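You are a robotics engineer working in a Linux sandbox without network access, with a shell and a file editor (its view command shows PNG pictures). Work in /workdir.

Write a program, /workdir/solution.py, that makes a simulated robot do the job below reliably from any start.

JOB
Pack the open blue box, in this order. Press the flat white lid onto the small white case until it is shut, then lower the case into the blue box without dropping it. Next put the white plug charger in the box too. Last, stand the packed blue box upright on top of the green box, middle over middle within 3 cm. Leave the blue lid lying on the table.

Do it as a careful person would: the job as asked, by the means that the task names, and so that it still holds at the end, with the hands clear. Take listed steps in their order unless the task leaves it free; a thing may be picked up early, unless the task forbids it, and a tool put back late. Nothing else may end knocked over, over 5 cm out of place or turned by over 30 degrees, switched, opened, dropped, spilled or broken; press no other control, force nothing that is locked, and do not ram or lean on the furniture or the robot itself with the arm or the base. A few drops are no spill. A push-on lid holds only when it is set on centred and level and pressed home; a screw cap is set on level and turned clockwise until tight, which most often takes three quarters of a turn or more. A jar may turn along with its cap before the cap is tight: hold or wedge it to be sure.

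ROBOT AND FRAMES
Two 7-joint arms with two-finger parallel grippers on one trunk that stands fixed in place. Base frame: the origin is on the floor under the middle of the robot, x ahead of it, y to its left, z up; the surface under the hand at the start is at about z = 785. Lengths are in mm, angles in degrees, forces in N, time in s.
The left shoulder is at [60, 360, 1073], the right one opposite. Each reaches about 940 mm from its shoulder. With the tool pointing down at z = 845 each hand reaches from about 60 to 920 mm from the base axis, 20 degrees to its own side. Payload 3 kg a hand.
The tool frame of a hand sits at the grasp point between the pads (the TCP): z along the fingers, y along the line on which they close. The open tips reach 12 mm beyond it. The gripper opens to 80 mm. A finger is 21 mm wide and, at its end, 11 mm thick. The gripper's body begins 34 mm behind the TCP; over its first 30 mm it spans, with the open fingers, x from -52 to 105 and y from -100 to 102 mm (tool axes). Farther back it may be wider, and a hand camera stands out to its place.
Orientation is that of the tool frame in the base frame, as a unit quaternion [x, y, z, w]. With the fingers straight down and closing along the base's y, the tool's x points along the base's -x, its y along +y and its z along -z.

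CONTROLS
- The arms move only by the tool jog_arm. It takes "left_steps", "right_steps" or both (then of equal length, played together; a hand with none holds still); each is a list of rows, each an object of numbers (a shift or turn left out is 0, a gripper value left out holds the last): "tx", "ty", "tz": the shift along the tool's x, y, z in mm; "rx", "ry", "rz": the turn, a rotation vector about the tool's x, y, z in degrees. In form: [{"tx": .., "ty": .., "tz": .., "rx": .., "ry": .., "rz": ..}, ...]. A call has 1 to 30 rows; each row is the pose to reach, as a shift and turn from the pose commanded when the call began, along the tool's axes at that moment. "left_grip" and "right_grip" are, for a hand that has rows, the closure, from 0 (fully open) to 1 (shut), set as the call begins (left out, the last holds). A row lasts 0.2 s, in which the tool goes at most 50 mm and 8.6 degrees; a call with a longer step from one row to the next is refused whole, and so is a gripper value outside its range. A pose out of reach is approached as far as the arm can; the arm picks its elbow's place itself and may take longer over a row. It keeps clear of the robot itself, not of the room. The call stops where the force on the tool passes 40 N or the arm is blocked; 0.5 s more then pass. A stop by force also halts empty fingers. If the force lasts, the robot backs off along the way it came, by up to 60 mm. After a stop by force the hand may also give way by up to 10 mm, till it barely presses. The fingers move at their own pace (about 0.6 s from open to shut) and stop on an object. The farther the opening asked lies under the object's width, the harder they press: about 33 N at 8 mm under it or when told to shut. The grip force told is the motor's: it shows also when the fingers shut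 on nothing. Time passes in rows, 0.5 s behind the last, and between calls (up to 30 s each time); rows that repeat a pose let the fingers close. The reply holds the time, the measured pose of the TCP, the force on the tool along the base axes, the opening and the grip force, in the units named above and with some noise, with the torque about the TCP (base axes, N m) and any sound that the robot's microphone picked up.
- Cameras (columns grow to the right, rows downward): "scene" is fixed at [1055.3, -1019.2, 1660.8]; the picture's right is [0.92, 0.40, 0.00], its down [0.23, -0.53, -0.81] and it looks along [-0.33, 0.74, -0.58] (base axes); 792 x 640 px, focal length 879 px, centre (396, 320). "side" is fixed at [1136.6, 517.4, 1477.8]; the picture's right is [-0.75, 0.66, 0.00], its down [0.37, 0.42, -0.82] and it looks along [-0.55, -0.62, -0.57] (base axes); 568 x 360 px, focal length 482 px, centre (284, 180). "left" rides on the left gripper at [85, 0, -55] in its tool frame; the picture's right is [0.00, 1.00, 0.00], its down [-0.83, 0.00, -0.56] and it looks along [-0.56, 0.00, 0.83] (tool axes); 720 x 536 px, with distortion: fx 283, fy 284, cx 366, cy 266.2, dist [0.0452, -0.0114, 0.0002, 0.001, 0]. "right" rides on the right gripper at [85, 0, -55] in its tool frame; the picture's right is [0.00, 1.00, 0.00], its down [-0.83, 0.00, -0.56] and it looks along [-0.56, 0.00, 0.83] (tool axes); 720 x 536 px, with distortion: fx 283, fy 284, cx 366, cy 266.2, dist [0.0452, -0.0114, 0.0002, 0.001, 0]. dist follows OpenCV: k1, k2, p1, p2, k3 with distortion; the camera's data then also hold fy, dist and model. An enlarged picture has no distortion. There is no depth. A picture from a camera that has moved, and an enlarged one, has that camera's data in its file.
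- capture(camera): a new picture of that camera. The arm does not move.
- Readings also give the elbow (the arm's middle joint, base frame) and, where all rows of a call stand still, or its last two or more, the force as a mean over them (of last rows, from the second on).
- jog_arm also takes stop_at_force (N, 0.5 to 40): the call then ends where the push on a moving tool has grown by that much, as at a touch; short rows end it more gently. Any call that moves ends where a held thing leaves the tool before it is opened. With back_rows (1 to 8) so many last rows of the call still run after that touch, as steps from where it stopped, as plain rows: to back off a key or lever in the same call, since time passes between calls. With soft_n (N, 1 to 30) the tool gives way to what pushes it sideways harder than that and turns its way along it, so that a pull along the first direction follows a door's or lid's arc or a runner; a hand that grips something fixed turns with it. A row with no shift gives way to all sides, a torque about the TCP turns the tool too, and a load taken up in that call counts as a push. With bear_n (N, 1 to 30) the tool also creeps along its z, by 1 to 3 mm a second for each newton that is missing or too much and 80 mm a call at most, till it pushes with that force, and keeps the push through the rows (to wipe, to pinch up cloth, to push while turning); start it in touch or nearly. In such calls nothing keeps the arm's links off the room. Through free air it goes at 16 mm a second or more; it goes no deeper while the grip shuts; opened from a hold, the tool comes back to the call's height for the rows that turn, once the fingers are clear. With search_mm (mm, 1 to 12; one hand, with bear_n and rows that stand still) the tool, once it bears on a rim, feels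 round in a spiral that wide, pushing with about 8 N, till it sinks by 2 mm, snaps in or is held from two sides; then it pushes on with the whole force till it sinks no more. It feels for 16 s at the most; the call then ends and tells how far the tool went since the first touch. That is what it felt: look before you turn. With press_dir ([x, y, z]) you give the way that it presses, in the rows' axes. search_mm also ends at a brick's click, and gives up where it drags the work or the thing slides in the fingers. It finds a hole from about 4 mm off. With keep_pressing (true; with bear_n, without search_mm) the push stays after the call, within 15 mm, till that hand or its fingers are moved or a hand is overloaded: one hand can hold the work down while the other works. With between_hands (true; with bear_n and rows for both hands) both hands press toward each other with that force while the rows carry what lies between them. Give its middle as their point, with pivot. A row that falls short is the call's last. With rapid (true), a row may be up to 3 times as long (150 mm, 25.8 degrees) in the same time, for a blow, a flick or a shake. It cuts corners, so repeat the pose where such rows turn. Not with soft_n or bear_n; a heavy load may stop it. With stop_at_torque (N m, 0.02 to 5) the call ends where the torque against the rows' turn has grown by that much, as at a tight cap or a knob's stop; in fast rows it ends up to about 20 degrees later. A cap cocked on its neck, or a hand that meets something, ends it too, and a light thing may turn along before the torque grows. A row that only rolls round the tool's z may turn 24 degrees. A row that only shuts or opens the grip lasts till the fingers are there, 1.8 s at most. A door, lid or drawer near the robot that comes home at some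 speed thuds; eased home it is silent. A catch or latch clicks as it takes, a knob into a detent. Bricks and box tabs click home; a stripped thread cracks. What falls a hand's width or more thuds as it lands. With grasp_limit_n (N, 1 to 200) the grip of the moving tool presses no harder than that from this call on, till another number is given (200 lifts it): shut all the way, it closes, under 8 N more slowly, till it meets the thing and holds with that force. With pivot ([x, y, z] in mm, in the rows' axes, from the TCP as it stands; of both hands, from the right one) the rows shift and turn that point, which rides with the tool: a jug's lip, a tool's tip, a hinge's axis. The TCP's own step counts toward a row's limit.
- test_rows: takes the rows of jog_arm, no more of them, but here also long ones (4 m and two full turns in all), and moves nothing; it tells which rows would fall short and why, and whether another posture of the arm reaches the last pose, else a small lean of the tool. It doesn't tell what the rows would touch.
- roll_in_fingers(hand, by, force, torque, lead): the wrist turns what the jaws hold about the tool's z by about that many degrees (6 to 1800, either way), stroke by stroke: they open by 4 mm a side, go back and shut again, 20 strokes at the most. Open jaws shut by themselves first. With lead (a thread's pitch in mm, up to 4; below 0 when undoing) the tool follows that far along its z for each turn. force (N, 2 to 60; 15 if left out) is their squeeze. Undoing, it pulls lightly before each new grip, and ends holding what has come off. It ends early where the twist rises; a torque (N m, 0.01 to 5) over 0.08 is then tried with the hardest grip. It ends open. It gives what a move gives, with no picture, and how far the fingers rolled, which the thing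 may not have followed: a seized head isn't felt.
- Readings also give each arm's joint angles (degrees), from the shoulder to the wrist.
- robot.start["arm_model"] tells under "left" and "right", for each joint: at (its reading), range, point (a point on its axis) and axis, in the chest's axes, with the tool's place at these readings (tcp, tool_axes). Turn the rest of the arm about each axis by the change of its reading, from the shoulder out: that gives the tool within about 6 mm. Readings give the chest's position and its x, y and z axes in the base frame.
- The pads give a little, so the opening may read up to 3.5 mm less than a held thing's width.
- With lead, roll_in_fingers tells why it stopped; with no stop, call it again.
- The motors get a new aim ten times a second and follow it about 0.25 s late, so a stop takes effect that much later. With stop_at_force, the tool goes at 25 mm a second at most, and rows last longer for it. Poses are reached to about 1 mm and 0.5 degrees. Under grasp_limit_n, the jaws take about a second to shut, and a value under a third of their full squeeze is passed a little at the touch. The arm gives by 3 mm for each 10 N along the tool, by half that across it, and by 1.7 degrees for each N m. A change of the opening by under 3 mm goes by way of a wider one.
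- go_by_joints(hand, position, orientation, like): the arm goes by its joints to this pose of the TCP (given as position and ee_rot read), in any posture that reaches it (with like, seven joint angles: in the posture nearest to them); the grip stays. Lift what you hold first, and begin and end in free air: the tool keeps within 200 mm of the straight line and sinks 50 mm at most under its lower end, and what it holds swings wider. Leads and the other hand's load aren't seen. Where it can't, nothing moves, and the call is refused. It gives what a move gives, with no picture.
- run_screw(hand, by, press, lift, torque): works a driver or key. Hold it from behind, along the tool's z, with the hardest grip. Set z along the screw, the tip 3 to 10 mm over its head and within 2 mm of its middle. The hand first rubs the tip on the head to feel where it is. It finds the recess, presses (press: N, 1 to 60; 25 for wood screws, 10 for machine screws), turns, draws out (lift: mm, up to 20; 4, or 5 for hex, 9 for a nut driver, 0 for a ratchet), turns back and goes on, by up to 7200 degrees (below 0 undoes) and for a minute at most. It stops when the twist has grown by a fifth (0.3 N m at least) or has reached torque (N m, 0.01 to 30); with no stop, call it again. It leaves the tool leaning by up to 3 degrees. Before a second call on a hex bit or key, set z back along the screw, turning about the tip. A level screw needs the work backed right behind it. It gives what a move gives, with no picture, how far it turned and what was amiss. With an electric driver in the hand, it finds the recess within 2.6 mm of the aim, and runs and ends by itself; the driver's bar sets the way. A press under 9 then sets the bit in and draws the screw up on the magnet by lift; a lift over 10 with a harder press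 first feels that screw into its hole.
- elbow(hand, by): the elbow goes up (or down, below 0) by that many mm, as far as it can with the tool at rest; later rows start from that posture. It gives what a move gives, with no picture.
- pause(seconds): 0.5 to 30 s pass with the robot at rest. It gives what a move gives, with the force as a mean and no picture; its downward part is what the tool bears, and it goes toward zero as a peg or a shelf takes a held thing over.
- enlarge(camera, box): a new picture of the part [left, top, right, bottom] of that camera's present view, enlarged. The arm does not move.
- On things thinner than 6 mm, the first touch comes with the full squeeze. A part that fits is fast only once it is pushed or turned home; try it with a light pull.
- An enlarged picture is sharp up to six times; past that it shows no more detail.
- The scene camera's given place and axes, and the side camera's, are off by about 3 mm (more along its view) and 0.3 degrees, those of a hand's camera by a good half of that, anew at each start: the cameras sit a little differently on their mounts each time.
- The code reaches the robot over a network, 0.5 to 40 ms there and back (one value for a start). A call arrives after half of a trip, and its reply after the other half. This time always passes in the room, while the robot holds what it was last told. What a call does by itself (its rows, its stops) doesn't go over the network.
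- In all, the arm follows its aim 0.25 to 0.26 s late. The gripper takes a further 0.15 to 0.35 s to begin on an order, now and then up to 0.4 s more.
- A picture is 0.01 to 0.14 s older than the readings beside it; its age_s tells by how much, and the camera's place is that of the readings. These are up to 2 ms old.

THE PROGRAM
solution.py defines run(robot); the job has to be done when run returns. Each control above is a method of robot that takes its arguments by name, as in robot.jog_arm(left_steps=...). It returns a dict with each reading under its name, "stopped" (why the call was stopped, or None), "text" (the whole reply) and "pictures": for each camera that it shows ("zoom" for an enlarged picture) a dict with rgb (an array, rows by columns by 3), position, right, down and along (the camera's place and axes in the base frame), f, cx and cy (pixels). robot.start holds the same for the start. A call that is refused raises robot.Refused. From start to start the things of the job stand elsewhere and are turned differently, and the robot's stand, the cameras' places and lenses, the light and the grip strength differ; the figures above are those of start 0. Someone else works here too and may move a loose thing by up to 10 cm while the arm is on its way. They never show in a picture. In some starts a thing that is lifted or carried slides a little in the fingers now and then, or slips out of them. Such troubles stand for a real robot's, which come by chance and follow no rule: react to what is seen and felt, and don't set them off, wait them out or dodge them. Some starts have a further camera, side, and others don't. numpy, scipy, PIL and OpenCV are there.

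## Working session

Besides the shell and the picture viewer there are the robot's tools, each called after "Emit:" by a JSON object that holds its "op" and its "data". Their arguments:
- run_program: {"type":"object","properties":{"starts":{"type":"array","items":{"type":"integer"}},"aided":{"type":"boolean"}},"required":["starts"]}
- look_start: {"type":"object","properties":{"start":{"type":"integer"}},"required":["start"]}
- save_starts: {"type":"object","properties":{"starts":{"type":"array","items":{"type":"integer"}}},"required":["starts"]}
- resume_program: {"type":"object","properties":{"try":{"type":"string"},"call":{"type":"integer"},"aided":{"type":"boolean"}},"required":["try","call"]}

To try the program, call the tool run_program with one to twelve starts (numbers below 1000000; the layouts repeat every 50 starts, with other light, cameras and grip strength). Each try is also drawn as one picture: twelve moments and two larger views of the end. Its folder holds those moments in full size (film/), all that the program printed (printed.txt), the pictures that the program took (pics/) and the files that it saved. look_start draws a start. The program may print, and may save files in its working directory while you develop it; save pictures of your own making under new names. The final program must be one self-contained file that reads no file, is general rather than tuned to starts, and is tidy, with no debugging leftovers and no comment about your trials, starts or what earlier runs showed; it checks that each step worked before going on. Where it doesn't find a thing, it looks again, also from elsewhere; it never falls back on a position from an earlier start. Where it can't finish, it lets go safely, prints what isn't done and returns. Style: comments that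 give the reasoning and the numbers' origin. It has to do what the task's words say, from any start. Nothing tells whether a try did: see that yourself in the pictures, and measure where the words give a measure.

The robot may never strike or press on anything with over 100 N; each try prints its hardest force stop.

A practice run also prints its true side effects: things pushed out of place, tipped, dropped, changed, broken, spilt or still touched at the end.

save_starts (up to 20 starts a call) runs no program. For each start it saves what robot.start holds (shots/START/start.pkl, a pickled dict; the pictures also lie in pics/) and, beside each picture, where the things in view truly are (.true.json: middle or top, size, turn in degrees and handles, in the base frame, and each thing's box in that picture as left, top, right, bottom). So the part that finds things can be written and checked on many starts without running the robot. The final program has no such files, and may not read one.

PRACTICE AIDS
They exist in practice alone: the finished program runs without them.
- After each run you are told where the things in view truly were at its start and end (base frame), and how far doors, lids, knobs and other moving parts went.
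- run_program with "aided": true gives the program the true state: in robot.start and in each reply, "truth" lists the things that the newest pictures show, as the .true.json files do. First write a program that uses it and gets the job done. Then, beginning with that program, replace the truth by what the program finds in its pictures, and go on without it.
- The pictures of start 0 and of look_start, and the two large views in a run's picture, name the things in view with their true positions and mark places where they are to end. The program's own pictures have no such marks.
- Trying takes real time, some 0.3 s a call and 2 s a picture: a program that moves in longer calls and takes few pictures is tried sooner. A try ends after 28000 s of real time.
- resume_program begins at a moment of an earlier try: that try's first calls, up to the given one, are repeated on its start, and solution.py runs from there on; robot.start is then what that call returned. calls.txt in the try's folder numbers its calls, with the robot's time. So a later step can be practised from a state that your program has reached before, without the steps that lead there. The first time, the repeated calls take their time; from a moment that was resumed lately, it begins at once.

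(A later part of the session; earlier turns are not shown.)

Emit:
{"op": "run_program", "data": {"starts": [40,41,42,43,44,45,46,47,48,49]}}

```text
start 40: the program ran to its end; ended at 168 s after 98 calls; force stops 0; side effects: none; picture: runs/037_start40/film.png
truly, at the start (base frame, mm): small case middle [758.0, -277.0, 820.0], turned -30.0 degrees; box middle [766.0, -439.0, 833.0], turned 78.0 degrees; plug charger middle [624.0, -162.0, 797.0], turned -6.0 degrees; box middle [379.0, 69.0, 824.0], turned -21.0 degrees; curled paper middle [580.0, -489.0, 803.0]; box lid middle [320.0, -527.0, 798.0], turned 90.0 degrees
truly, at the end (base frame, mm): small case middle [369.0, 36.0, 903.0], turned 69.0 degrees; box middle [380.0, 69.0, 912.0], turned 159.0 degrees; plug charger middle [389.0, 98.0, 880.0], turned 69.0 degrees; box middle [379.0, 69.0, 824.0], turned -21.0 degrees; box lid middle [320.0, -527.0, 798.0], turned 90.0 degrees; curled paper middle [580.0, -489.0, 803.0]; turntable switch middle [546.0, -765.0, 835.0], turned to -9.0 degrees (shut -9.0, open 9.0)
truly, parts that move: turntable switch turns from -9 (shut) to 9 (open) degrees: -9 at the start, -9 to -9 on the way, -9 at the end; right table drawer slides from 0 (shut) to 340 (open) mm: 0 at the start, 0 to 0 on the way, 0 at the end; middle table drawer slides from 0 (shut) to 340 (open) mm: 0 at the start, 0 to 0 on the way, 0 at the end
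Done.

start 41: the program ran to its end; ended at 164 s after 94 calls; force stops 0; side effects: none; picture: runs/037_start41/film.png
truly, at the start (base frame, mm): small case middle [702.0, 146.0, 820.0], turned -173.0 degrees; box middle [658.0, -221.0, 833.0], turned -5.0 degrees; plug charger middle [872.0, -324.0, 797.0], turned -24.0 degrees; box middle [554.0, 232.0, 824.0], turned -114.0 degrees; stop button middle [794.0, 358.0, 884.0], slid to 0.0 (shut 0.0, open 6.0); curled paper middle [580.0, -489.0, 803.0]; stop button box middle [827.0, 373.0, 827.0], turned 24.0 degrees; small case lid middle [820.0, 62.0, 790.0], turned 90.0 degrees
truly, at the end (base frame, mm): small case middle [524.0, 246.0, 903.0], turned -24.0 degrees; box middle [556.0, 232.0, 912.0], turned 67.0 degrees; plug charger middle [585.0, 221.0, 880.0], turned -23.0 degrees; box middle [554.0, 232.0, 824.0], turned -114.0 degrees; box lid middle [320.0, -488.0, 798.0], turned 90.0 degrees; small case lid middle [524.0, 246.0, 938.0], turned 156.0 degrees; curled paper middle [580.0, -489.0, 803.0]; turntable switch middle [546.0, -765.0, 835.0], turned to -9.0 degrees (shut -9.0, open 9.0)
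truly, parts that move: stop button slides from 0 (shut) to 6 (open) mm: 0 at the start, 0 to 0 on the way, 0 at the end; turntable switch turns from -9 (shut) to 9 (open) degrees: -9 at the start, -9 to -9 on the way, -9 at the end; right table drawer slides from 0 (shut) to 340 (open) mm: 0 at the start, 0 to 0 on the way, 0 at the end; middle table drawer slides from 0 (shut) to 340 (open) mm: 0 at the start, 0 to 0 on the way, 0 at the end
Done.

start 42: the program ran to its end; ended at 159 s after 96 calls; force stops 0; side effects: none; picture: runs/037_start42/film.png
truly, at the start (base frame, mm): small case middle [599.0, -200.0, 820.0], turned 165.0 degrees; box middle [764.0, -311.0, 833.0], turned -174.0 degrees; plug charger middle [820.0, -112.0, 797.0], turned 80.0 degrees; box middle [584.0, -14.0, 824.0], turned 142.0 degrees; curled paper middle [580.0, -439.0, 803.0]; box lid middle [320.0, -467.0, 798.0], turned 90.0 degrees; small case lid middle [820.0, 83.0, 790.0], turned 90.0 degrees
truly, at the end (base frame, mm): small case middle [606.0, -36.0, 903.0], turned 141.0 degrees; box middle [578.0, -13.0, 912.0], turned -129.0 degrees; plug charger middle [554.0, 7.0, 880.0], turned 141.0 degrees; box middle [584.0, -14.0, 824.0], turned 141.0 degrees; box lid middle [320.0, -467.0, 798.0], turned 90.0 degrees; curled paper middle [580.0, -439.0, 803.0]; turntable switch middle [545.0, -715.0, 835.0], turned to -9.0 degrees (shut -9.0, open 9.0); turntable platter middle [410.0, -780.0, 837.0], turned to -0.0 degrees (shut 0.0, open 360.0); scan turntable middle [435.0, -780.0, 809.0], turned 90.0 degrees
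truly, parts that move: turntable switch turns from -9 (shut) to 9 (open) degrees: -9 at the start, -9 to -9 on the way, -9 at the end; turntable platter turns from 0 (shut) to 360 (open) degrees: -0 at the start, -0 to -0 on the way, -0 at the end; right table drawer slides from 0 (shut) to 340 (open) mm: 0 at the start, 0 to 0 on the way, 0 at the end; stop button slides from 0 (shut) to 6 (open) mm: 0 at the start, 0 to 0 on the way, 0 at the end; middle table drawer slides from 0 (shut) to 340 (open) mm: 0 at the start, 0 to 0 on the way, 0 at the end
Done.

start 43: the program ran to its end; ended at 161 s after 98 calls; force stops 0; side effects: none; picture: runs/037_start43/film.png
truly, at the start (base frame, mm): small case middle [657.0, 205.0, 820.0], turned 134.0 degrees; box middle [697.0, -309.0, 833.0], turned 32.0 degrees; plug charger middle [757.0, -120.0, 797.0], turned 115.0 degrees; box middle [309.0, 97.0, 824.0], turned -98.0 degrees; curled paper middle [580.0, -489.0, 803.0]; box lid middle [320.0, -446.0, 798.0], turned 90.0 degrees; stop button middle [794.0, 358.0, 884.0], slid to 0.0 (shut 0.0, open 6.0)
truly, at the end (base frame, mm): small case middle [350.0, 95.0, 903.0], turned 172.0 degrees; box middle [312.0, 100.0, 912.0], turned 81.0 degrees; plug charger middle [286.0, 103.0, 880.0], turned 171.0 degrees; box middle [309.0, 97.0, 824.0], turned -98.0 degrees; box lid middle [320.0, -446.0, 798.0], turned 90.0 degrees; curled paper middle [580.0, -489.0, 803.0]; small case lid middle [350.0, 95.0, 938.0], turned 171.0 degrees; turntable switch middle [545.0, -765.0, 835.0], turned to -9.0 degrees (shut -9.0, open 9.0)
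truly, parts that move: stop button slides from 0 (shut) to 6 (open) mm: 0 at the start, 0 to 0 on the way, 0 at the end; turntable switch turns from -9 (shut) to 9 (open) degrees: -9 at the start, -9 to -9 on the way, -9 at the end; middle table drawer slides from 0 (shut) to 340 (open) mm: 0 at the start, 0 to 0 on the way, 0 at the end
Done.

start 44: the program ran to its end; ended at 132 s after 79 calls; force stops 0; side effects: none; picture: runs/037_start44/film.png
truly, at the start (base frame, mm): small case middle [455.0, -121.0, 820.0], turned -83.0 degrees; box middle [541.0, 137.0, 833.0], turned 121.0 degrees; plug charger middle [316.0, 211.0, 797.0], turned -102.0 degrees; box middle [672.0, -119.0, 824.0], turned -56.0 degrees; stop button middle [356.0, -408.0, 884.0], slid to 0.0 (shut 0.0, open 6.0); small case lid middle [330.0, -142.0, 790.0], turned -90.0 degrees
truly, at the end (base frame, mm): small case middle [642.0, -139.0, 903.0], turned -147.0 degrees; box middle [672.0, -120.0, 912.0], turned 123.0 degrees; plug charger middle [700.0, -104.0, 880.0], turned -147.0 degrees; box middle [672.0, -119.0, 824.0], turned -56.0 degrees; stop button middle [356.0, -408.0, 884.0], slid to 0.0 (shut 0.0, open 6.0); stop button box middle [323.0, -422.0, 827.0], turned -156.0 degrees; curled paper middle [570.0, 439.0, 803.0]; turntable switch middle [605.0, 715.0, 835.0], turned to -9.0 degrees (shut -9.0, open 9.0)
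truly, parts that move: stop button slides from 0 (shut) to 6 (open) mm: 0 at the start, 0 to 0 on the way, 0 at the end; turntable switch turns from -9 (shut) to 9 (open) degrees: -9 at the start, -9 to -9 on the way, -9 at the end
Done.

start 45: the program ran to its end; ended at 168 s after 96 calls; force stops 0; side effects: none; picture: runs/037_start45/film.png
truly, at the start (base frame, mm): small case middle [527.0, 81.0, 820.0], turned 106.0 degrees; box middle [615.0, -213.0, 833.0], turned -72.0 degrees; plug charger middle [883.0, -315.0, 797.0], turned 157.0 degrees; box middle [364.0, 57.0, 824.0], turned 83.0 degrees; stop button middle [794.0, 358.0, 884.0], slid to 0.0 (shut 0.0, open 6.0)
truly, at the end (base frame, mm): small case middle [367.0, 90.0, 903.0], turned 85.0 degrees; box middle [363.0, 56.0, 912.0], turned -6.0 degrees; plug charger middle [360.0, 27.0, 880.0], turned -96.0 degrees; box middle [364.0, 57.0, 824.0], turned 83.0 degrees; box lid middle [320.0, -399.0, 798.0], turned 90.0 degrees; curled paper middle [580.0, -489.0, 803.0]; small case lid middle [367.0, 90.0, 938.0], turned 84.0 degrees; turntable switch middle [545.0, -765.0, 835.0], turned to -9.0 degrees (shut -9.0, open 9.0)
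truly, parts that move: stop button slides from 0 (shut) to 6 (open) mm: 0 at the start, 0 to 0 on the way, 0 at the end; turntable switch turns from -9 (shut) to 9 (open) degrees: -9 at the start, -9 to -9 on the way, -9 at the end; right table drawer slides from 0 (shut) to 340 (open) mm: 0 at the start, 0 to 0 on the way, 0 at the end; middle table drawer slides from 0 (shut) to 340 (open) mm: 0 at the start, 0 to 0 on the way, 0 at the end
Done.

start 46: the program ran to its end; ended at 164 s after 101 calls; force stops 0; side effects: none; picture: runs/037_start46/film.png
truly, at the start (base frame, mm): small case middle [750.0, 145.0, 820.0], turned 161.0 degrees; box middle [553.0, -304.0, 833.0], turned 78.0 degrees; plug charger middle [777.0, -104.0, 797.0], turned 97.0 degrees; box middle [374.0, 62.0, 824.0], turned -2.0 degrees; curled paper middle [580.0, -489.0, 803.0]; stop button middle [794.0, 358.0, 884.0], slid to 0.0 (shut 0.0, open 6.0)
truly, at the end (base frame, mm): small case middle [407.0, 64.0, 903.0], turned -2.0 degrees; box middle [372.0, 64.0, 912.0], turned 89.0 degrees; plug charger middle [341.0, 64.0, 880.0], turned -2.0 degrees; box middle [374.0, 62.0, 824.0], turned -2.0 degrees; box lid middle [320.0, -468.0, 798.0], turned 90.0 degrees; curled paper middle [580.0, -489.0, 803.0]; turntable switch middle [545.0, -765.0, 835.0], turned to -9.0 degrees (shut -9.0, open 9.0)
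truly, parts that move: stop button slides from 0 (shut) to 6 (open) mm: 0 at the start, 0 to 0 on the way, 0 at the end; right table drawer slides from 0 (shut) to 340 (open) mm: 0 at the start, 0 to 0 on the way, 0 at the end; turntable switch turns from -9 (shut) to 9 (open) degrees: -9 at the start, -9 to -9 on the way, -9 at the end
Done.

start 47: the program ran to its end; ended at 209 s after 114 calls; force stops 0; side effects: none; picture: runs/037_start47/film.png
truly, at the start (base frame, mm): small case middle [789.0, 128.0, 820.0], turned 129.0 degrees; box middle [794.0, -469.0, 833.0], turned -130.0 degrees; plug charger middle [787.0, -172.0, 797.0], turned -154.0 degrees; box middle [560.0, -182.0, 824.0], turned 60.0 degrees; stop button middle [794.0, 308.0, 884.0], slid to 0.0 (shut 0.0, open 6.0); box lid middle [320.0, -553.0, 798.0], turned 90.0 degrees; curled paper middle [580.0, -539.0, 803.0]; small case lid middle [820.0, -3.0, 790.0], turned 90.0 degrees; stop button box middle [827.0, 323.0, 827.0], turned 24.0 degrees
truly, at the end (base frame, mm): small case middle [589.0, -194.0, 903.0], turned 148.0 degrees; box middle [561.0, -178.0, 912.0], turned -122.0 degrees; plug charger middle [533.0, -162.0, 880.0], turned -32.0 degrees; box middle [560.0, -182.0, 824.0], turned 60.0 degrees; box lid middle [320.0, -553.0, 798.0], turned 90.0 degrees; curled paper middle [580.0, -539.0, 803.0]; small case lid middle [589.0, -194.0, 938.0], turned 148.0 degrees
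truly, parts that move: stop button slides from 0 (shut) to 6 (open) mm: 0 at the start, 0 to 0 on the way, 0 at the end; right table drawer slides from 0 (shut) to 340 (open) mm: 0 at the start, 0 to 0 on the way, 0 at the end; middle table drawer slides from 0 (shut) to 340 (open) mm: 0 at the start, 0 to 0 on the way, 0 at the end; turntable switch turns from -9 (shut) to 9 (open) degrees: -9 at the start, -9 to -9 on the way, -9 at the end
Done.

start 48: the program ran to its end; ended at 140 s after 88 calls; force stops 0; side effects: none; picture: runs/037_start48/film.png
truly, at the start (base frame, mm): small case middle [707.0, -80.0, 820.0], turned 90.0 degrees; box middle [562.0, -190.0, 833.0], turned -161.0 degrees; plug charger middle [774.0, -298.0, 797.0], turned 89.0 degrees; box middle [537.0, 48.0, 824.0], turned -35.0 degrees; curled paper middle [580.0, -539.0, 803.0]; box lid middle [320.0, -433.0, 798.0], turned 90.0 degrees
truly, at the end (base frame, mm): small case middle [563.0, 27.0, 903.0], turned 145.0 degrees; box middle [533.0, 46.0, 912.0], turned -125.0 degrees; plug charger middle [509.0, 63.0, 880.0], turned 146.0 degrees; box middle [537.0, 48.0, 824.0], turned -35.0 degrees; box lid middle [320.0, -433.0, 798.0], turned 90.0 degrees; curled paper middle [580.0, -539.0, 803.0]
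truly, parts that move: stop button slides from 0 (shut) to 6 (open) mm: 0 at the start, 0 to 0 on the way, 0 at the end; middle table drawer slides from 0 (shut) to 340 (open) mm: 0 at the start, 0 to 0 on the way, 0 at the end
Done.

start 49: the program ran to its end; ended at 144 s after 82 calls; force stops 0; side effects: none; picture: runs/037_start49/film.png
truly, at the start (base frame, mm): small case middle [593.0, -19.0, 820.0], turned 1.0 degrees; box middle [838.0, -345.0, 833.0], turned -161.0 degrees; plug charger middle [678.0, -91.0, 797.0], turned -130.0 degrees; box middle [542.0, 150.0, 824.0], turned -143.0 degrees; stop button middle [794.0, 308.0, 884.0], slid to 0.0 (shut 0.0, open 6.0); curled paper middle [580.0, -539.0, 803.0]
truly, at the end (base frame, mm): small case middle [523.0, 177.0, 903.0], turned -53.0 degrees; box middle [545.0, 151.0, 912.0], turned -143.0 degrees; plug charger middle [561.0, 128.0, 880.0], turned -53.0 degrees; box middle [542.0, 150.0, 824.0], turned -143.0 degrees; box lid middle [320.0, -486.0, 798.0], turned 90.0 degrees; curled paper middle [580.0, -539.0, 803.0]; small case lid middle [523.0, 177.0, 938.0], turned -53.0 degrees
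truly, parts that move: stop button slides from 0 (shut) to 6 (open) mm: 0 at the start, 0 to 0 on the way, 0 at the end; right table drawer slides from 0 (shut) to 340 (open) mm: 0 at the start, 0 to 0 on the way, 0 at the end; middle table drawer slides from 0 (shut) to 340 (open) mm: 0 at the start, 0 to 0 on the way, 0 at the end
Done.
```

```bash
cd /workdir && sed -n 420,820p solution.py
```

```text
    def wood_tone(self, tones, known):
        """The wood's colour: most of the work area, or what is close to the known wood."""
        if known is None:
            table = np.zeros_like(self.open)
            self.fill(table, grid(range(320, 901, 20), range(-400, 401, 20), [TABLE]), 1)
            return np.median(tones[(table & self.open)[::3, ::3] > 0], axis=0)
        like = (np.abs(tones - known) < (0.06, 0.09, 0.7)).all(axis=2) & (self.open[::3, ::3] > 0)
        return np.median(tones[like], axis=0) if like.mean() > 0.1 else known

    def fill(self, image, points, value):
        """Paints the convex hull of those points that lie in front of the camera."""
        points = np.asarray(points, float)
        points = points[self.depth(points) > 8]
        if len(points) > 2:
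            corners = np.clip(hull(self.project(points)), -8000, 8000)
            cv2.fillConvexPoly(image, np.int32(np.round(corners * 8)), value, shift=3)

    def share(self, colour):
        """How surely (0 to 1) each pixel has this colour.

        Against the wood, in logarithms of the ratios: white is 0.15 to 0.4 bluer and blue
        0.8 to 1; green is 0.6 less red, the card inside the box 0.13 redder, the button 1.3.
        The wood's own grain stays within 0.07.  The grey floor has the hue of white, but is
        0.9 darker than the wood, and white in shadow only 0.5.  Each ramp lies about halfway.
        Pale is white that may be darker still, at the bottom of the box.
        """
        if colour not in self.maps:
            a, b, light = self.redder, self.bluer, self.lighter
            self.maps[colour] = self.open * {
                "white": lambda: (ramp(b, 0.06, 0.18) * ramp(b, 0.62, 0.5) * ramp(abs(a), 0.3, 0.2)
                                  * ramp(light, -0.8, -0.55)),
                "pale": lambda: ramp(b, 0.06, 0.18) * ramp(b, 0.62, 0.5) * ramp(light, -1.4, -1.0),
                "blue": lambda: ramp(b, 0.5, 0.7) * ramp(abs(a), 0.45, 0.3),
                "green": lambda: ramp(a, -0.2, -0.4) * ramp(b, 0.45, 0.3),
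                "brown": lambda: (ramp(a - 0.05 * light, 0.07, 0.13) * ramp(a, 0.45, 0.3)
                                  * ramp(b, 0.1, 0.02)),
                "box": lambda: np.maximum(self.share("blue"), self.share("brown")),
                "red": lambda: ramp(a, 0.5, 0.8),
                "wood": lambda: (ramp(b, 0.18, 0.06) * ramp(abs(a), 0.2, 0.12)
                                 * (1 - self.share("brown"))),
                "any": lambda: np.ones_like(a),
            }[colour]().astype(np.float32)
        return self.maps[colour]

    def at(self, colour, points):
        """The share of a colour where these points show."""
        return map_coordinates(self.share(colour), self.project(points).T[::-1], order=0)

    def count(self, corners, **weights):
        """The weighted count of pixels of some colours in a convex polygon, by sums along rows."""
        key = tuple(weights.items())
        if key not in self.sums:
            image = sum(weight * self.share(colour) for colour, weight in key)
            self.sums[key] = np.pad(np.cumsum(image, axis=1), ((0, 0), (1, 0)))
        top, bottom = max(corners[:, 1].min(), 0), min(corners[:, 1].max(), self.size[1] - 1)
        if bottom <= top:
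            return 0.0
        rows = top + np.arange(0.5, 30) * (bottom - top) / 30
        side = corners[np.arange(len(corners)) - 1] - corners
        part = (rows[:, None] - corners[:, 1]) / (side[:, 1] + 1e-9)
        columns, cut = corners[:, 0] + 0.5 + part * side[:, 0], (part >= 0) & (part <= 1)
        ends = [np.where(cut, columns, 1e6).min(axis=1), np.where(cut, columns, -1e6).max(axis=1)]
        left, right = map_coordinates(self.sums[key], [[rows, rows], ends], order=1, mode="nearest")
        return float((right - left).sum()) * (bottom - top) / 30

    def blobs(self, colour):
        """The middle (pixel) and the pixel count of each patch of a colour."""
        _, _, stats, middles = cv2.connectedComponentsWithStats(np.uint8(self.share(colour) > 0.5))
        return list(zip(middles[1:], stats[1:, cv2.CC_STAT_AREA]))


# ---------------------------------------------------------------------------- fitting shapes

def patches(kind, pose, view):
    """What the camera should see of a thing: (colour, convex polygon in the picture, weight)."""
    if view.depth(pose[:3, 3]) < 20:
        return []
    if kind != "box":
        found = [(KINDS[kind].colour, apply(pose, KINDS[kind].outline), 1.0)]
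    else:
        foot, shoulder = apply(pose, BOX_FOOT), apply(pose, BOX_SHOULDER)
        found = [("brown", apply(pose, BOX_RIM), 0.5)]        # less sure: it is close to the wood
        for i in range(4):
            middle = (foot[i] + foot[i - 1]) / 2
            if (view.eye - middle) @ (middle - pose[:3, 3]) > 0:      # this wall faces the camera
                found.append(("blue", [foot[i], foot[i - 1], shoulder[i - 1], shoulder[i]], 1.0))
    return [(colour, hull(view.project(points)), weight) for colour, points, weight in found]


def evidence(kind, pose, views):
    """Pixels of the thing's colours that this pose covers, less those that speak against it.

    Bare wood speaks fully against it, another colour only a little: that may stand in front.
    """
    return sum(weight * view.count(corners, **{colour: 1.3}, wood=-0.7, any=-0.3)
               for view in views for colour, corners, weight in patches(kind, pose, view))


def climb(score, start, steps, halvings):
    """Pattern search for the greatest score."""
    best, steps = np.array(start, float), np.array(steps, float)
    top = score(best)
    for _ in range(halvings + 1):
        for _ in range(8):
            before = top
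            for step in np.diag(steps):
                for sign in (1, -1):
                    value = score(best + sign * step)
                    if value > top:
                        top, best = value, best + sign * step
                        break
            if top == before:
                break
        steps /= 2
    return best, top


def fit(kind, guess, views, any_yaw=False):
    """Slides and turns a thing on its support till it covers its colours best."""
    def score(v):
        return evidence(kind, moved(guess, v[0], v[1], 0, v[2]), views)

    steps = np.array([0.1 * KINDS[kind].size[0]] * 2 + [12.0])
    results = [climb(score, (0, 0, yaw), steps, 1) for yaw in range(0, 180 if any_yaw else 1, 45)]
    rough = max(results, key=lambda result: result[1])[0]
    (x, y, yaw), _ = climb(score, rough, steps / 4, 2)
    return moved(guess, x, y, 0, yaw)


def match(kind, pose, view):
    """How well (0 to 1) a thing agrees with a picture, and how much of it (0 to 1) is in view.

    Wood inside its outline disagrees, and so does its colour in a band just outside.
    """
    parts = patches(kind, pose, view)
    if not parts:
        return 0.0, 0.0
    hit = sum(weight * view.count(corners, **{colour: 1}) for colour, corners, weight in parts)
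    miss = sum(weight * view.count(corners, wood=1) for _, corners, weight in parts)
    whole = sum(weight * area(corners) for _, corners, weight in parts)
    outline, own = hull(np.vstack([corners for _, corners, _ in parts])), {KINDS[kind].colour: 1}
    middle = (outline.min(axis=0) + outline.max(axis=0)) / 2
    spill = view.count(middle + 1.3 * (outline - middle), **own) - view.count(outline, **own)
    return hit / (hit + miss + spill + 1), min((hit + miss) / (whole + 1), 1.0)


def along_outline(kind, pose, view, count=120):
    """Points spread along a thing's outline in the picture (thing's frame), with their normals."""
    points = KINDS[kind].outline
    pixels = view.project(apply(pose, points))
    order = cv2.convexHull(np.float32(pixels), returnPoints=False)[:, 0]
    order = np.append(order, order[0])
    sides = np.diff(pixels[order], axis=0)
    lengths = np.linalg.norm(sides, axis=1)
    spans = lengths.copy()
    if kind in FORMS:                          # from the foot to the lid the hull runs through air
        spans[np.diff(order < len(CASE))] = 1e-6
    at = np.interp(np.arange(0.5, count) / count * spans.sum(), np.append(0, spans.cumsum()),
                   np.arange(len(order)))
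    i, part = at.astype(int), (at % 1)[:, None]
    return (points[order[i]] * (1 - part) + points[order[i + 1]] * part,
            sides[i, ::-1] * (1, -1) / lengths[i, None])


def edge_offsets(view, colour, pixels, normals, reach):
    """How far (pixels) outward along each normal a thing ends; NaN where no edge shows.

    Mostly its colour ends there.  Before something else of that colour only the brightness
    changes; that counts for less, as the shading on the thing itself does so too.
    """
    steps = np.arange(-reach, reach + 0.1, 0.5)
    lines = (pixels[:, None] + steps[:, None] * normals[:, None]).transpose(2, 0, 1)[::-1]
    own = map_coordinates(view.share(colour), lines, order=1)
    light = map_coordinates(view.lighter, lines, order=1)
    fall, change = (gaussian_filter1d(line, 3, order=1, mode="nearest") for line in (-own, light))
    edge = np.maximum(fall, 0.06 * np.tanh(35 * np.abs(change)) * gaussian_filter1d(own, 3))
    best = (edge * (1 - 0.5 * (steps / reach) ** 2)).argmax(axis=1)
    good = (edge.max(axis=1) > 0.03) & map_coordinates(view.open, lines, order=0).all(axis=1)
    return np.where(good, steps[best], np.nan)


def refine(kind, guess, view, play):
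    """Fits the outline of a white thing, or of the box, to its edges in a close picture.

    Each row of play is a shift and turn by which the guess may well be off.  Returns the pose,
    and the share of the outline in view that then lies within 0.7 units of an edge.  The unit
    is a mm, and 2.5 mm for the box, which is that much larger.
    """
    colour, unit = ("box", 2.5) if kind == "box" else ("white", 1.0)
    scale = unit * view.f / view.depth(guess[:3, 3])          # pixels to the unit
    change = np.zeros(len(play))
    for reach in (8, 8, 6, 4, 3, 2, 1.5, 1.5):                # edges are sought ever closer by
        pose = nudged(guess, change @ play)
        points, normals = along_outline(kind, pose, view)
        pixels = view.project(apply(pose, points))
        gaps = edge_offsets(view, colour, pixels, normals, max(reach * scale, 4)) / scale
        slopes = np.array([((view.project(apply(nudged(pose, way / 100), points)) - pixels)
                            * normals).sum(axis=1) for way in play]).T * 100 / scale
        slopes, found, step = slopes[np.isfinite(gaps)], gaps[np.isfinite(gaps)], 0 * change
        for _ in range(5):                    # least squares that care little for stray edges
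            weighted = slopes.T / (1 + ((found - slopes @ step) / (0.2 * reach)) ** 2)
            step = np.linalg.solve(weighted @ slopes + np.eye(len(play)), weighted @ found - change)
        change += step
    in_view = map_coordinates(view.open, pixels.T[::-1], order=0).sum()
    return nudged(guess, change @ play), np.sum(np.abs(found) < 0.7) / max(in_view, len(gaps) / 2)


def best_refined(kind, guesses, view, play):
    """Refines one guess after another till one lies on the edges all round: (pose, share)."""
    best = (None, -1.0)
    for guess in guesses:
        pose, share = refine(kind, guess, view, play)
        if share > best[1] + 0.05:             # the likelier guesses come first, and win a tie
            best = (pose, share)
        if best[1] > 0.88:
            break
    return best


# ---------------------------------------------------------------------------- finding things

# How far a guess may well be off, as shifts and turns.  A hand's camera is off by 2 mm itself.
ON_SUPPORT = np.diag([20, 20, 2, 0, 0, 20.0])[[0, 1, 2, 5]]
IN_HAND = np.diag([8, 4, 8, 1, 15, 1.0])       # tool axes: it can slide and turn between the pads
SURE, PLAIN = 0.7, 0.85    # shares of edges: the right shape mostly gets the second, bare wood none


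def over_the_table(point):
    """Whether a point is on that part of the table which the arms can get at."""
    return point is not None and 200 < point[0] < 1000 and abs(point[1]) < 700


def agreement(kind, pose, views):
    """Above 0 where the pictures speak for a thing at this pose; about 0.5 for each clear view."""
    return sum((good - 0.4) * shown for good, shown in (match(kind, pose, view) for view in views))


def candidates(kind, views, level=TABLE):
    """Poses on a level at which this kind of thing may stand."""
    def is_new(pose):
        return all(apart(pose, other) > 12 for other in found)

    outline, found = KINDS[kind].outline, []
    for view in views:
        for pixel, pixels in view.blobs(KINDS[kind].colour):
            point = view.on_level(pixel, level + outline[:, 2].mean())
            if pixels < 40 or not over_the_table(point):
                continue
            pose = frame((point[0], point[1], level))
            # A patch may be half hidden, or run into a neighbour's.
            if 0.2 < pixels / area(hull(view.project(apply(pose, outline)))) < 4 and is_new(pose):
                pose = fit(kind, pose, [view], any_yaw=True)
                if match(kind, pose, view)[0] > 0.55 and is_new(pose):
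                    seeing = [v for v in views if match(kind, pose, v)[0] > 0.35]
                    found.append(fit(kind, pose, seeing, any_yaw=len(seeing) > 1))
    return found


def standing(kind, guess, view):
    """The exact pose of a thing that stands near a guess, and its share of edges."""
    def guesses():
        yield fit(kind, guess, [view])
        yield guess                            # the colours mislead where white lies on white
        yield fit(kind, guess, [view], any_yaw=True)
        for way in (1, -1):                    # its sides alone don't tell where it ends
            yield fit(kind, guess @ frame((way * KINDS[kind].size[0] / 6, 0, 0)), [view])

    results = [best_refined(kind, guesses(), view, ON_SUPPORT)]
    if kind in FALLS:                          # only the edges tell at which end the lid is
        results.append(refine(kind, moved(results[0][0], yaw=180), view, ON_SUPPORT))
    return max(results, key=lambda result: result[1])


def pins_forward(pose, view):
    """Turns the charger's pose so that x points to the end where the pins cover the wood.

    They cover a quarter of the room that they span.  An end behind the body has no say.
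    """
    def covered(end):
        span = np.zeros_like(view.open)
        view.fill(span, apply(end, PINS), 1)
        view.fill(span, cover("charger", end), 0)
        return np.sum(span * view.open * (0.9 - view.share("wood")))

    return max(pose, moved(pose, yaw=180), key=covered)


def cover(kind, pose):
    """Points whose hull covers a thing in a picture, with a tenth to spare."""
    points = apply(pose, KINDS[kind].outline)
    return 1.1 * points - 0.1 * points.mean(axis=0)


# ---------------------------------------------------------------------------- choosing moves

# Costs only rank the choices; one unit is as unwelcome as a degree of lean in the hand.
# tool: the tool's pose in the thing's frame.  width: of the thing.  opening: on the way down.
Grasp = namedtuple("Grasp", "cost tool width opening")
Move = namedtuple("Move", "cost name arm grasp place")        # place: the tool's pose at the end
BASES = {"lid": "case", "shut case": "box", "charger": "box", "box": "green box"}     # where to
FLAT = ("charger", "lid")
MOVABLE = ("case", "shut case", "box", *FLAT, *FALLS)
SPARE = 22.0               # the fingers come down this much wider than a thing
RELEASE = 10.0             # and let go by opening this much
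MARGIN = 3.0               # of room and of reach in a plan: close looks and poses are good to 2 mm
BARRED = 500.0             # no move with this cost is planned; one under way may still be finished


@functools.cache
def foot_points(name):
    """Points on the foot of the room that a thing takes, close enough to meet the box's wall."""
    length, width, _ = KINDS[name].size
    return grid(np.linspace(-length / 2, length / 2, int(length / 7) + 2) + KINDS[name].ahead,
                np.linspace(-width / 2, width / 2, int(width / 7) + 2), [0])


def outside(points, name, pose):
    """How far each point is outside a thing, seen from above; below 0 within it."""
    kind, local = KINDS[name], (points - pose[:3, 3]) @ pose[:3, :3]
    return np.maximum(np.abs(local[..., 0] - kind.ahead) - kind.size[0] / 2,
                      np.abs(local[..., 1]) - kind.size[1] / 2)


def top_of(name, pose):
    return pose[2, 3] + KINDS[name].size[2]


def clearance(points, things, hollow=True):
    """About how near the points come to any thing; a hollow box counts as four thin walls.

    All things stand on something, so what is clear here is clear all the way up.
    """
    least = np.inf
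    for name, pose in things.items():
        level = outside(points, name, pose)
        if name == "box" and hollow:
            level = np.abs(level + BOX_WALL / 2) - BOX_WALL / 2
        least = min(least, np.maximum(level, points[:, 2] - top_of(name, pose)).min())
    return least


def contents(things):
    return [name for name in ("shut case", "charger") if name in things and "box" in things
            and outside(things[name][:3, 3], "box", things["box"]) < 0]


def without(things, *names):
    """The other things; what is in the box counts as part of it."""
    names += tuple(contents(things)) if "box" in names else ()
    return {name: pose for name, pose in things.items() if name not in names}


def shifted(things, name, pose):
    """The things after one has gone to a new pose, with whatever is in it."""
    if name not in things:
        return {**things, name: pose}
    motion = pose @ inv(things[name])
    return {**{other: motion @ old for other, old in things.items()}, **without(things, name)}


def tightness(room, ample):
    """A cost for having little room or reach left."""
    return max(0, 20 - 20 * room / ample) + BARRED * (room < MARGIN) if room >= 0 else np.inf


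def burden(arm, tool, opening, things):
    """The cost of coming down to a pose.  High above it, the hand may stay 10 mm short."""
    above = moved(tool, z=TABLE + 200 - tool[2, 3])
    cost = tightness(min(arm.slack(tool), arm.slack(above) + 10), 24)
    if cost == np.inf:
        return cost
    hand, forearm = apply(tool, hand_points(round(opening))), arm.forearm(tool)
    if min(hand[:, 2].min(), forearm[:, 2].min()) < TABLE - 2:
        return np.inf
    room = clearance(hand, {name: pose for name, pose in things.items() if apart(pose, tool) < 280})
    if forearm[:, 2].min() < TABLE + 120:
        room = min(room, clearance(forearm, things, hollow=False))
    crossing = max(0, -arm.side * tool[1, 3] - 100)           # into the other arm's half
    # The far cameras may place a thing 20 mm off.  What has failed three times is barred.
    failures = sum(apart(tool, pose) < 20 and angle(tool, pose) < 12 for pose in arm.failed)
    return cost + tightness(room, 12) + crossing / 10 + BARRED * failures / 3


def sink(lean):
    """How far the TCP can go below the rim of the box, with the hand's belly 4 mm above it."""
    return 23.3 * np.cos(np.radians(lean)) - 31 * abs(np.sin(np.radians(lean))) - 4


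def wall_grasps():
    """The box is wider than the jaws, so they go astride a wall: best the middle of a long one."""
    length, width, height = KINDS["box"].size
    for yaw in range(0, 360, 90):
        wall = ((length if yaw % 180 else width) - BOX_WALL) / 2
        for side, along, lean in grid((1, -1), (0, -25, 25), range(-20, 21, 10)):
            tool = frame((along, side * wall, height - sink(lean)), pitch=lean) @ DOWN
            yield Grasp(2 * abs(lean) + abs(along) + (7.5 if yaw % 180 else 0),
                        frame(yaw=yaw) @ tool, BOX_WALL, BOX_WALL + SPARE)


def fallen_grasps(name, awkward):
```

View /workdir/runs/037_start40/film.png

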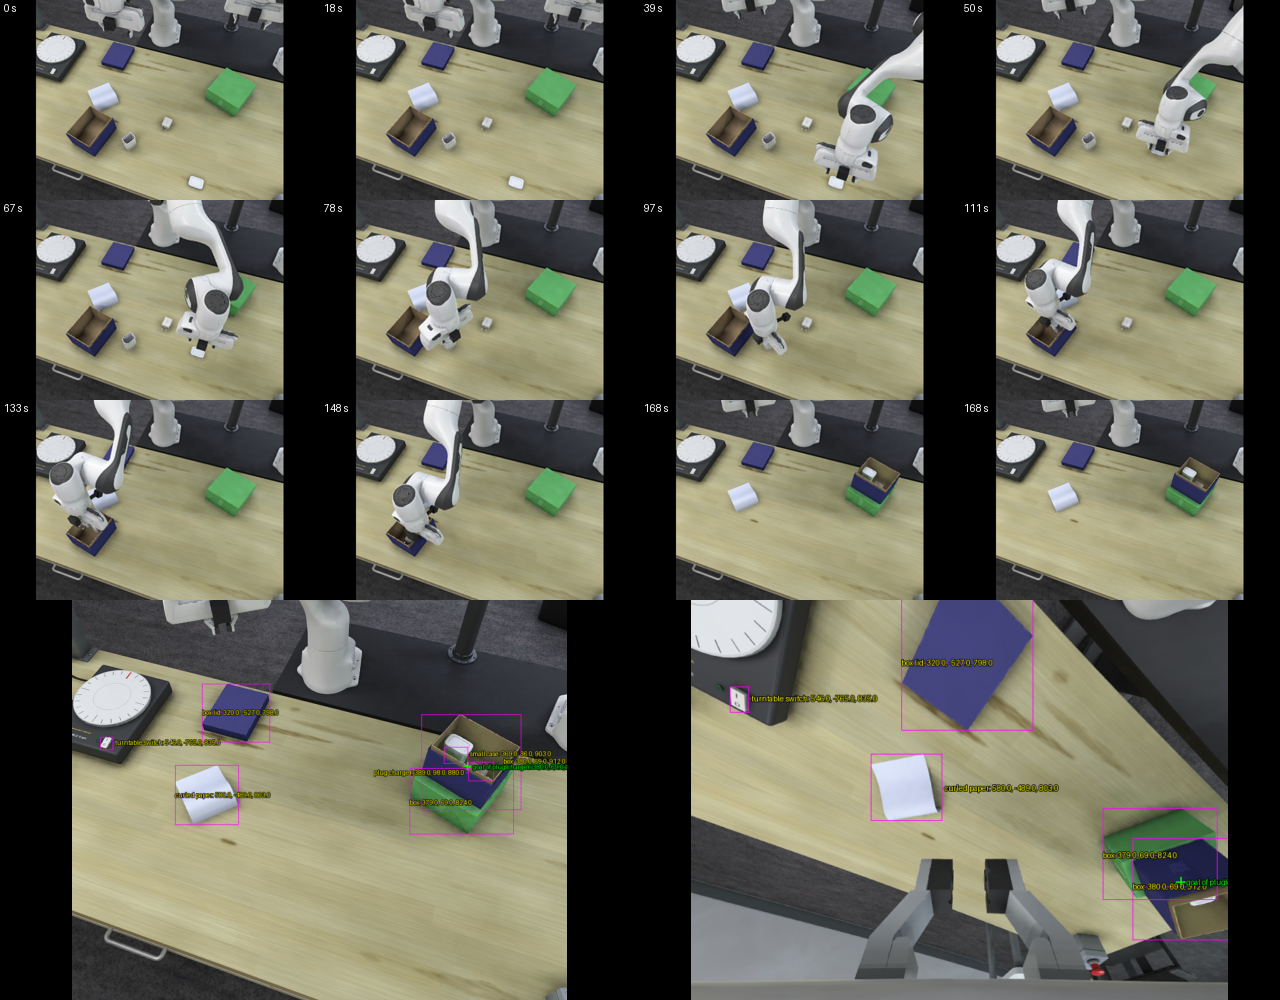

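```bash
cd /workdir && for s in 40 41 42 43 44 45 46 47 48 49; do echo "== $s"; cat runs/037_start$s/printed.txt; grep -ci "thud" runs/037_start$s/calls.txt; done; ls runs/037_start40 runs/037_start40/pics runs/037_start40/film; head -30 runs/037_start40/calls.txt | cut -c1-220
```

```text
== 40
Done.
0
== 41
Done.
0
== 42
Done.
0
== 43
Done.
0
== 44
Done.
0
== 45
Done.
0
== 46
Done.
0
== 47
Done.
0
== 48
Done.
0
== 49
Done.
0
runs/037_start40:
calls.txt
film
film.png
pics
printed.txt
solution.py

runs/037_start40/film:
00_0s.png
01_18s.png
02_39s.png
03_50s.png
04_67s.png
05_78s.png
06_97s.png
07_111s.png
08_133s.png
09_148s.png
10_168s.png
11_168s.png

runs/037_start40/pics:
000_left.json
000_left.png
000_right.json
000_right.png
000_scene.json
000_scene.png
000_side.json
000_side.png
001_zoom.json
001_zoom.png
003_zoom.json
003_zoom.png
005_zoom.json
005_zoom.png
014_zoom.json
014_zoom.png
027_zoom.json
027_zoom.png
036_zoom.json
036_zoom.png
044_zoom.json
044_zoom.png
045_zoom.json
045_zoom.png
056_zoom.json
056_zoom.png
064_zoom.json
064_zoom.png
065_zoom.json
065_zoom.png
072_zoom.json
072_zoom.png
073_zoom.json
073_zoom.png
079_zoom.json
079_zoom.png
087_zoom.json
087_zoom.png
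088_zoom.json
088_zoom.png
089_zoom.json
089_zoom.png
096_zoom.json
096_zoom.png
097_zoom.json
097_zoom.png
100_zoom.json
100_zoom.png
109_scene.json
109_scene.png
110_left.json
110_left.png
111_side.json
111_side.png
119_scene.json
119_scene.png
120_right.json
120_right.png
121_left.json
121_left.png
122_side.json
122_side.png
1 12.2 s enlarge
2 18.1 s enlarge
3 24.1 s enlarge
4 32.2 s jog_arm
5 33.9 s go_by_joints
6 35.4 s jog_arm
7 38.6 s jog_arm
8 41.1 s jog_arm
9 41.1 s enlarge
10 42.0 s jog_arm
11 44.2 s jog_arm
12 46.5 s jog_arm
13 47.5 s jog_arm
14 49.0 s jog_arm
15 50.2 s jog_arm
16 53.3 s jog_arm
17 55.4 s jog_arm
18 56.4 s jog_arm
19 56.4 s enlarge
20 58.2 s jog_arm
21 61.0 s go_by_joints
22 62.6 s jog_arm
23 66.0 s jog_arm
24 66.7 s jog_arm
25 69.2 s jog_arm
26 69.2 s enlarge
27 70.1 s jog_arm
28 72.2 s jog_arm
29 74.1 s jog_arm
30 75.5 s jog_arm
```

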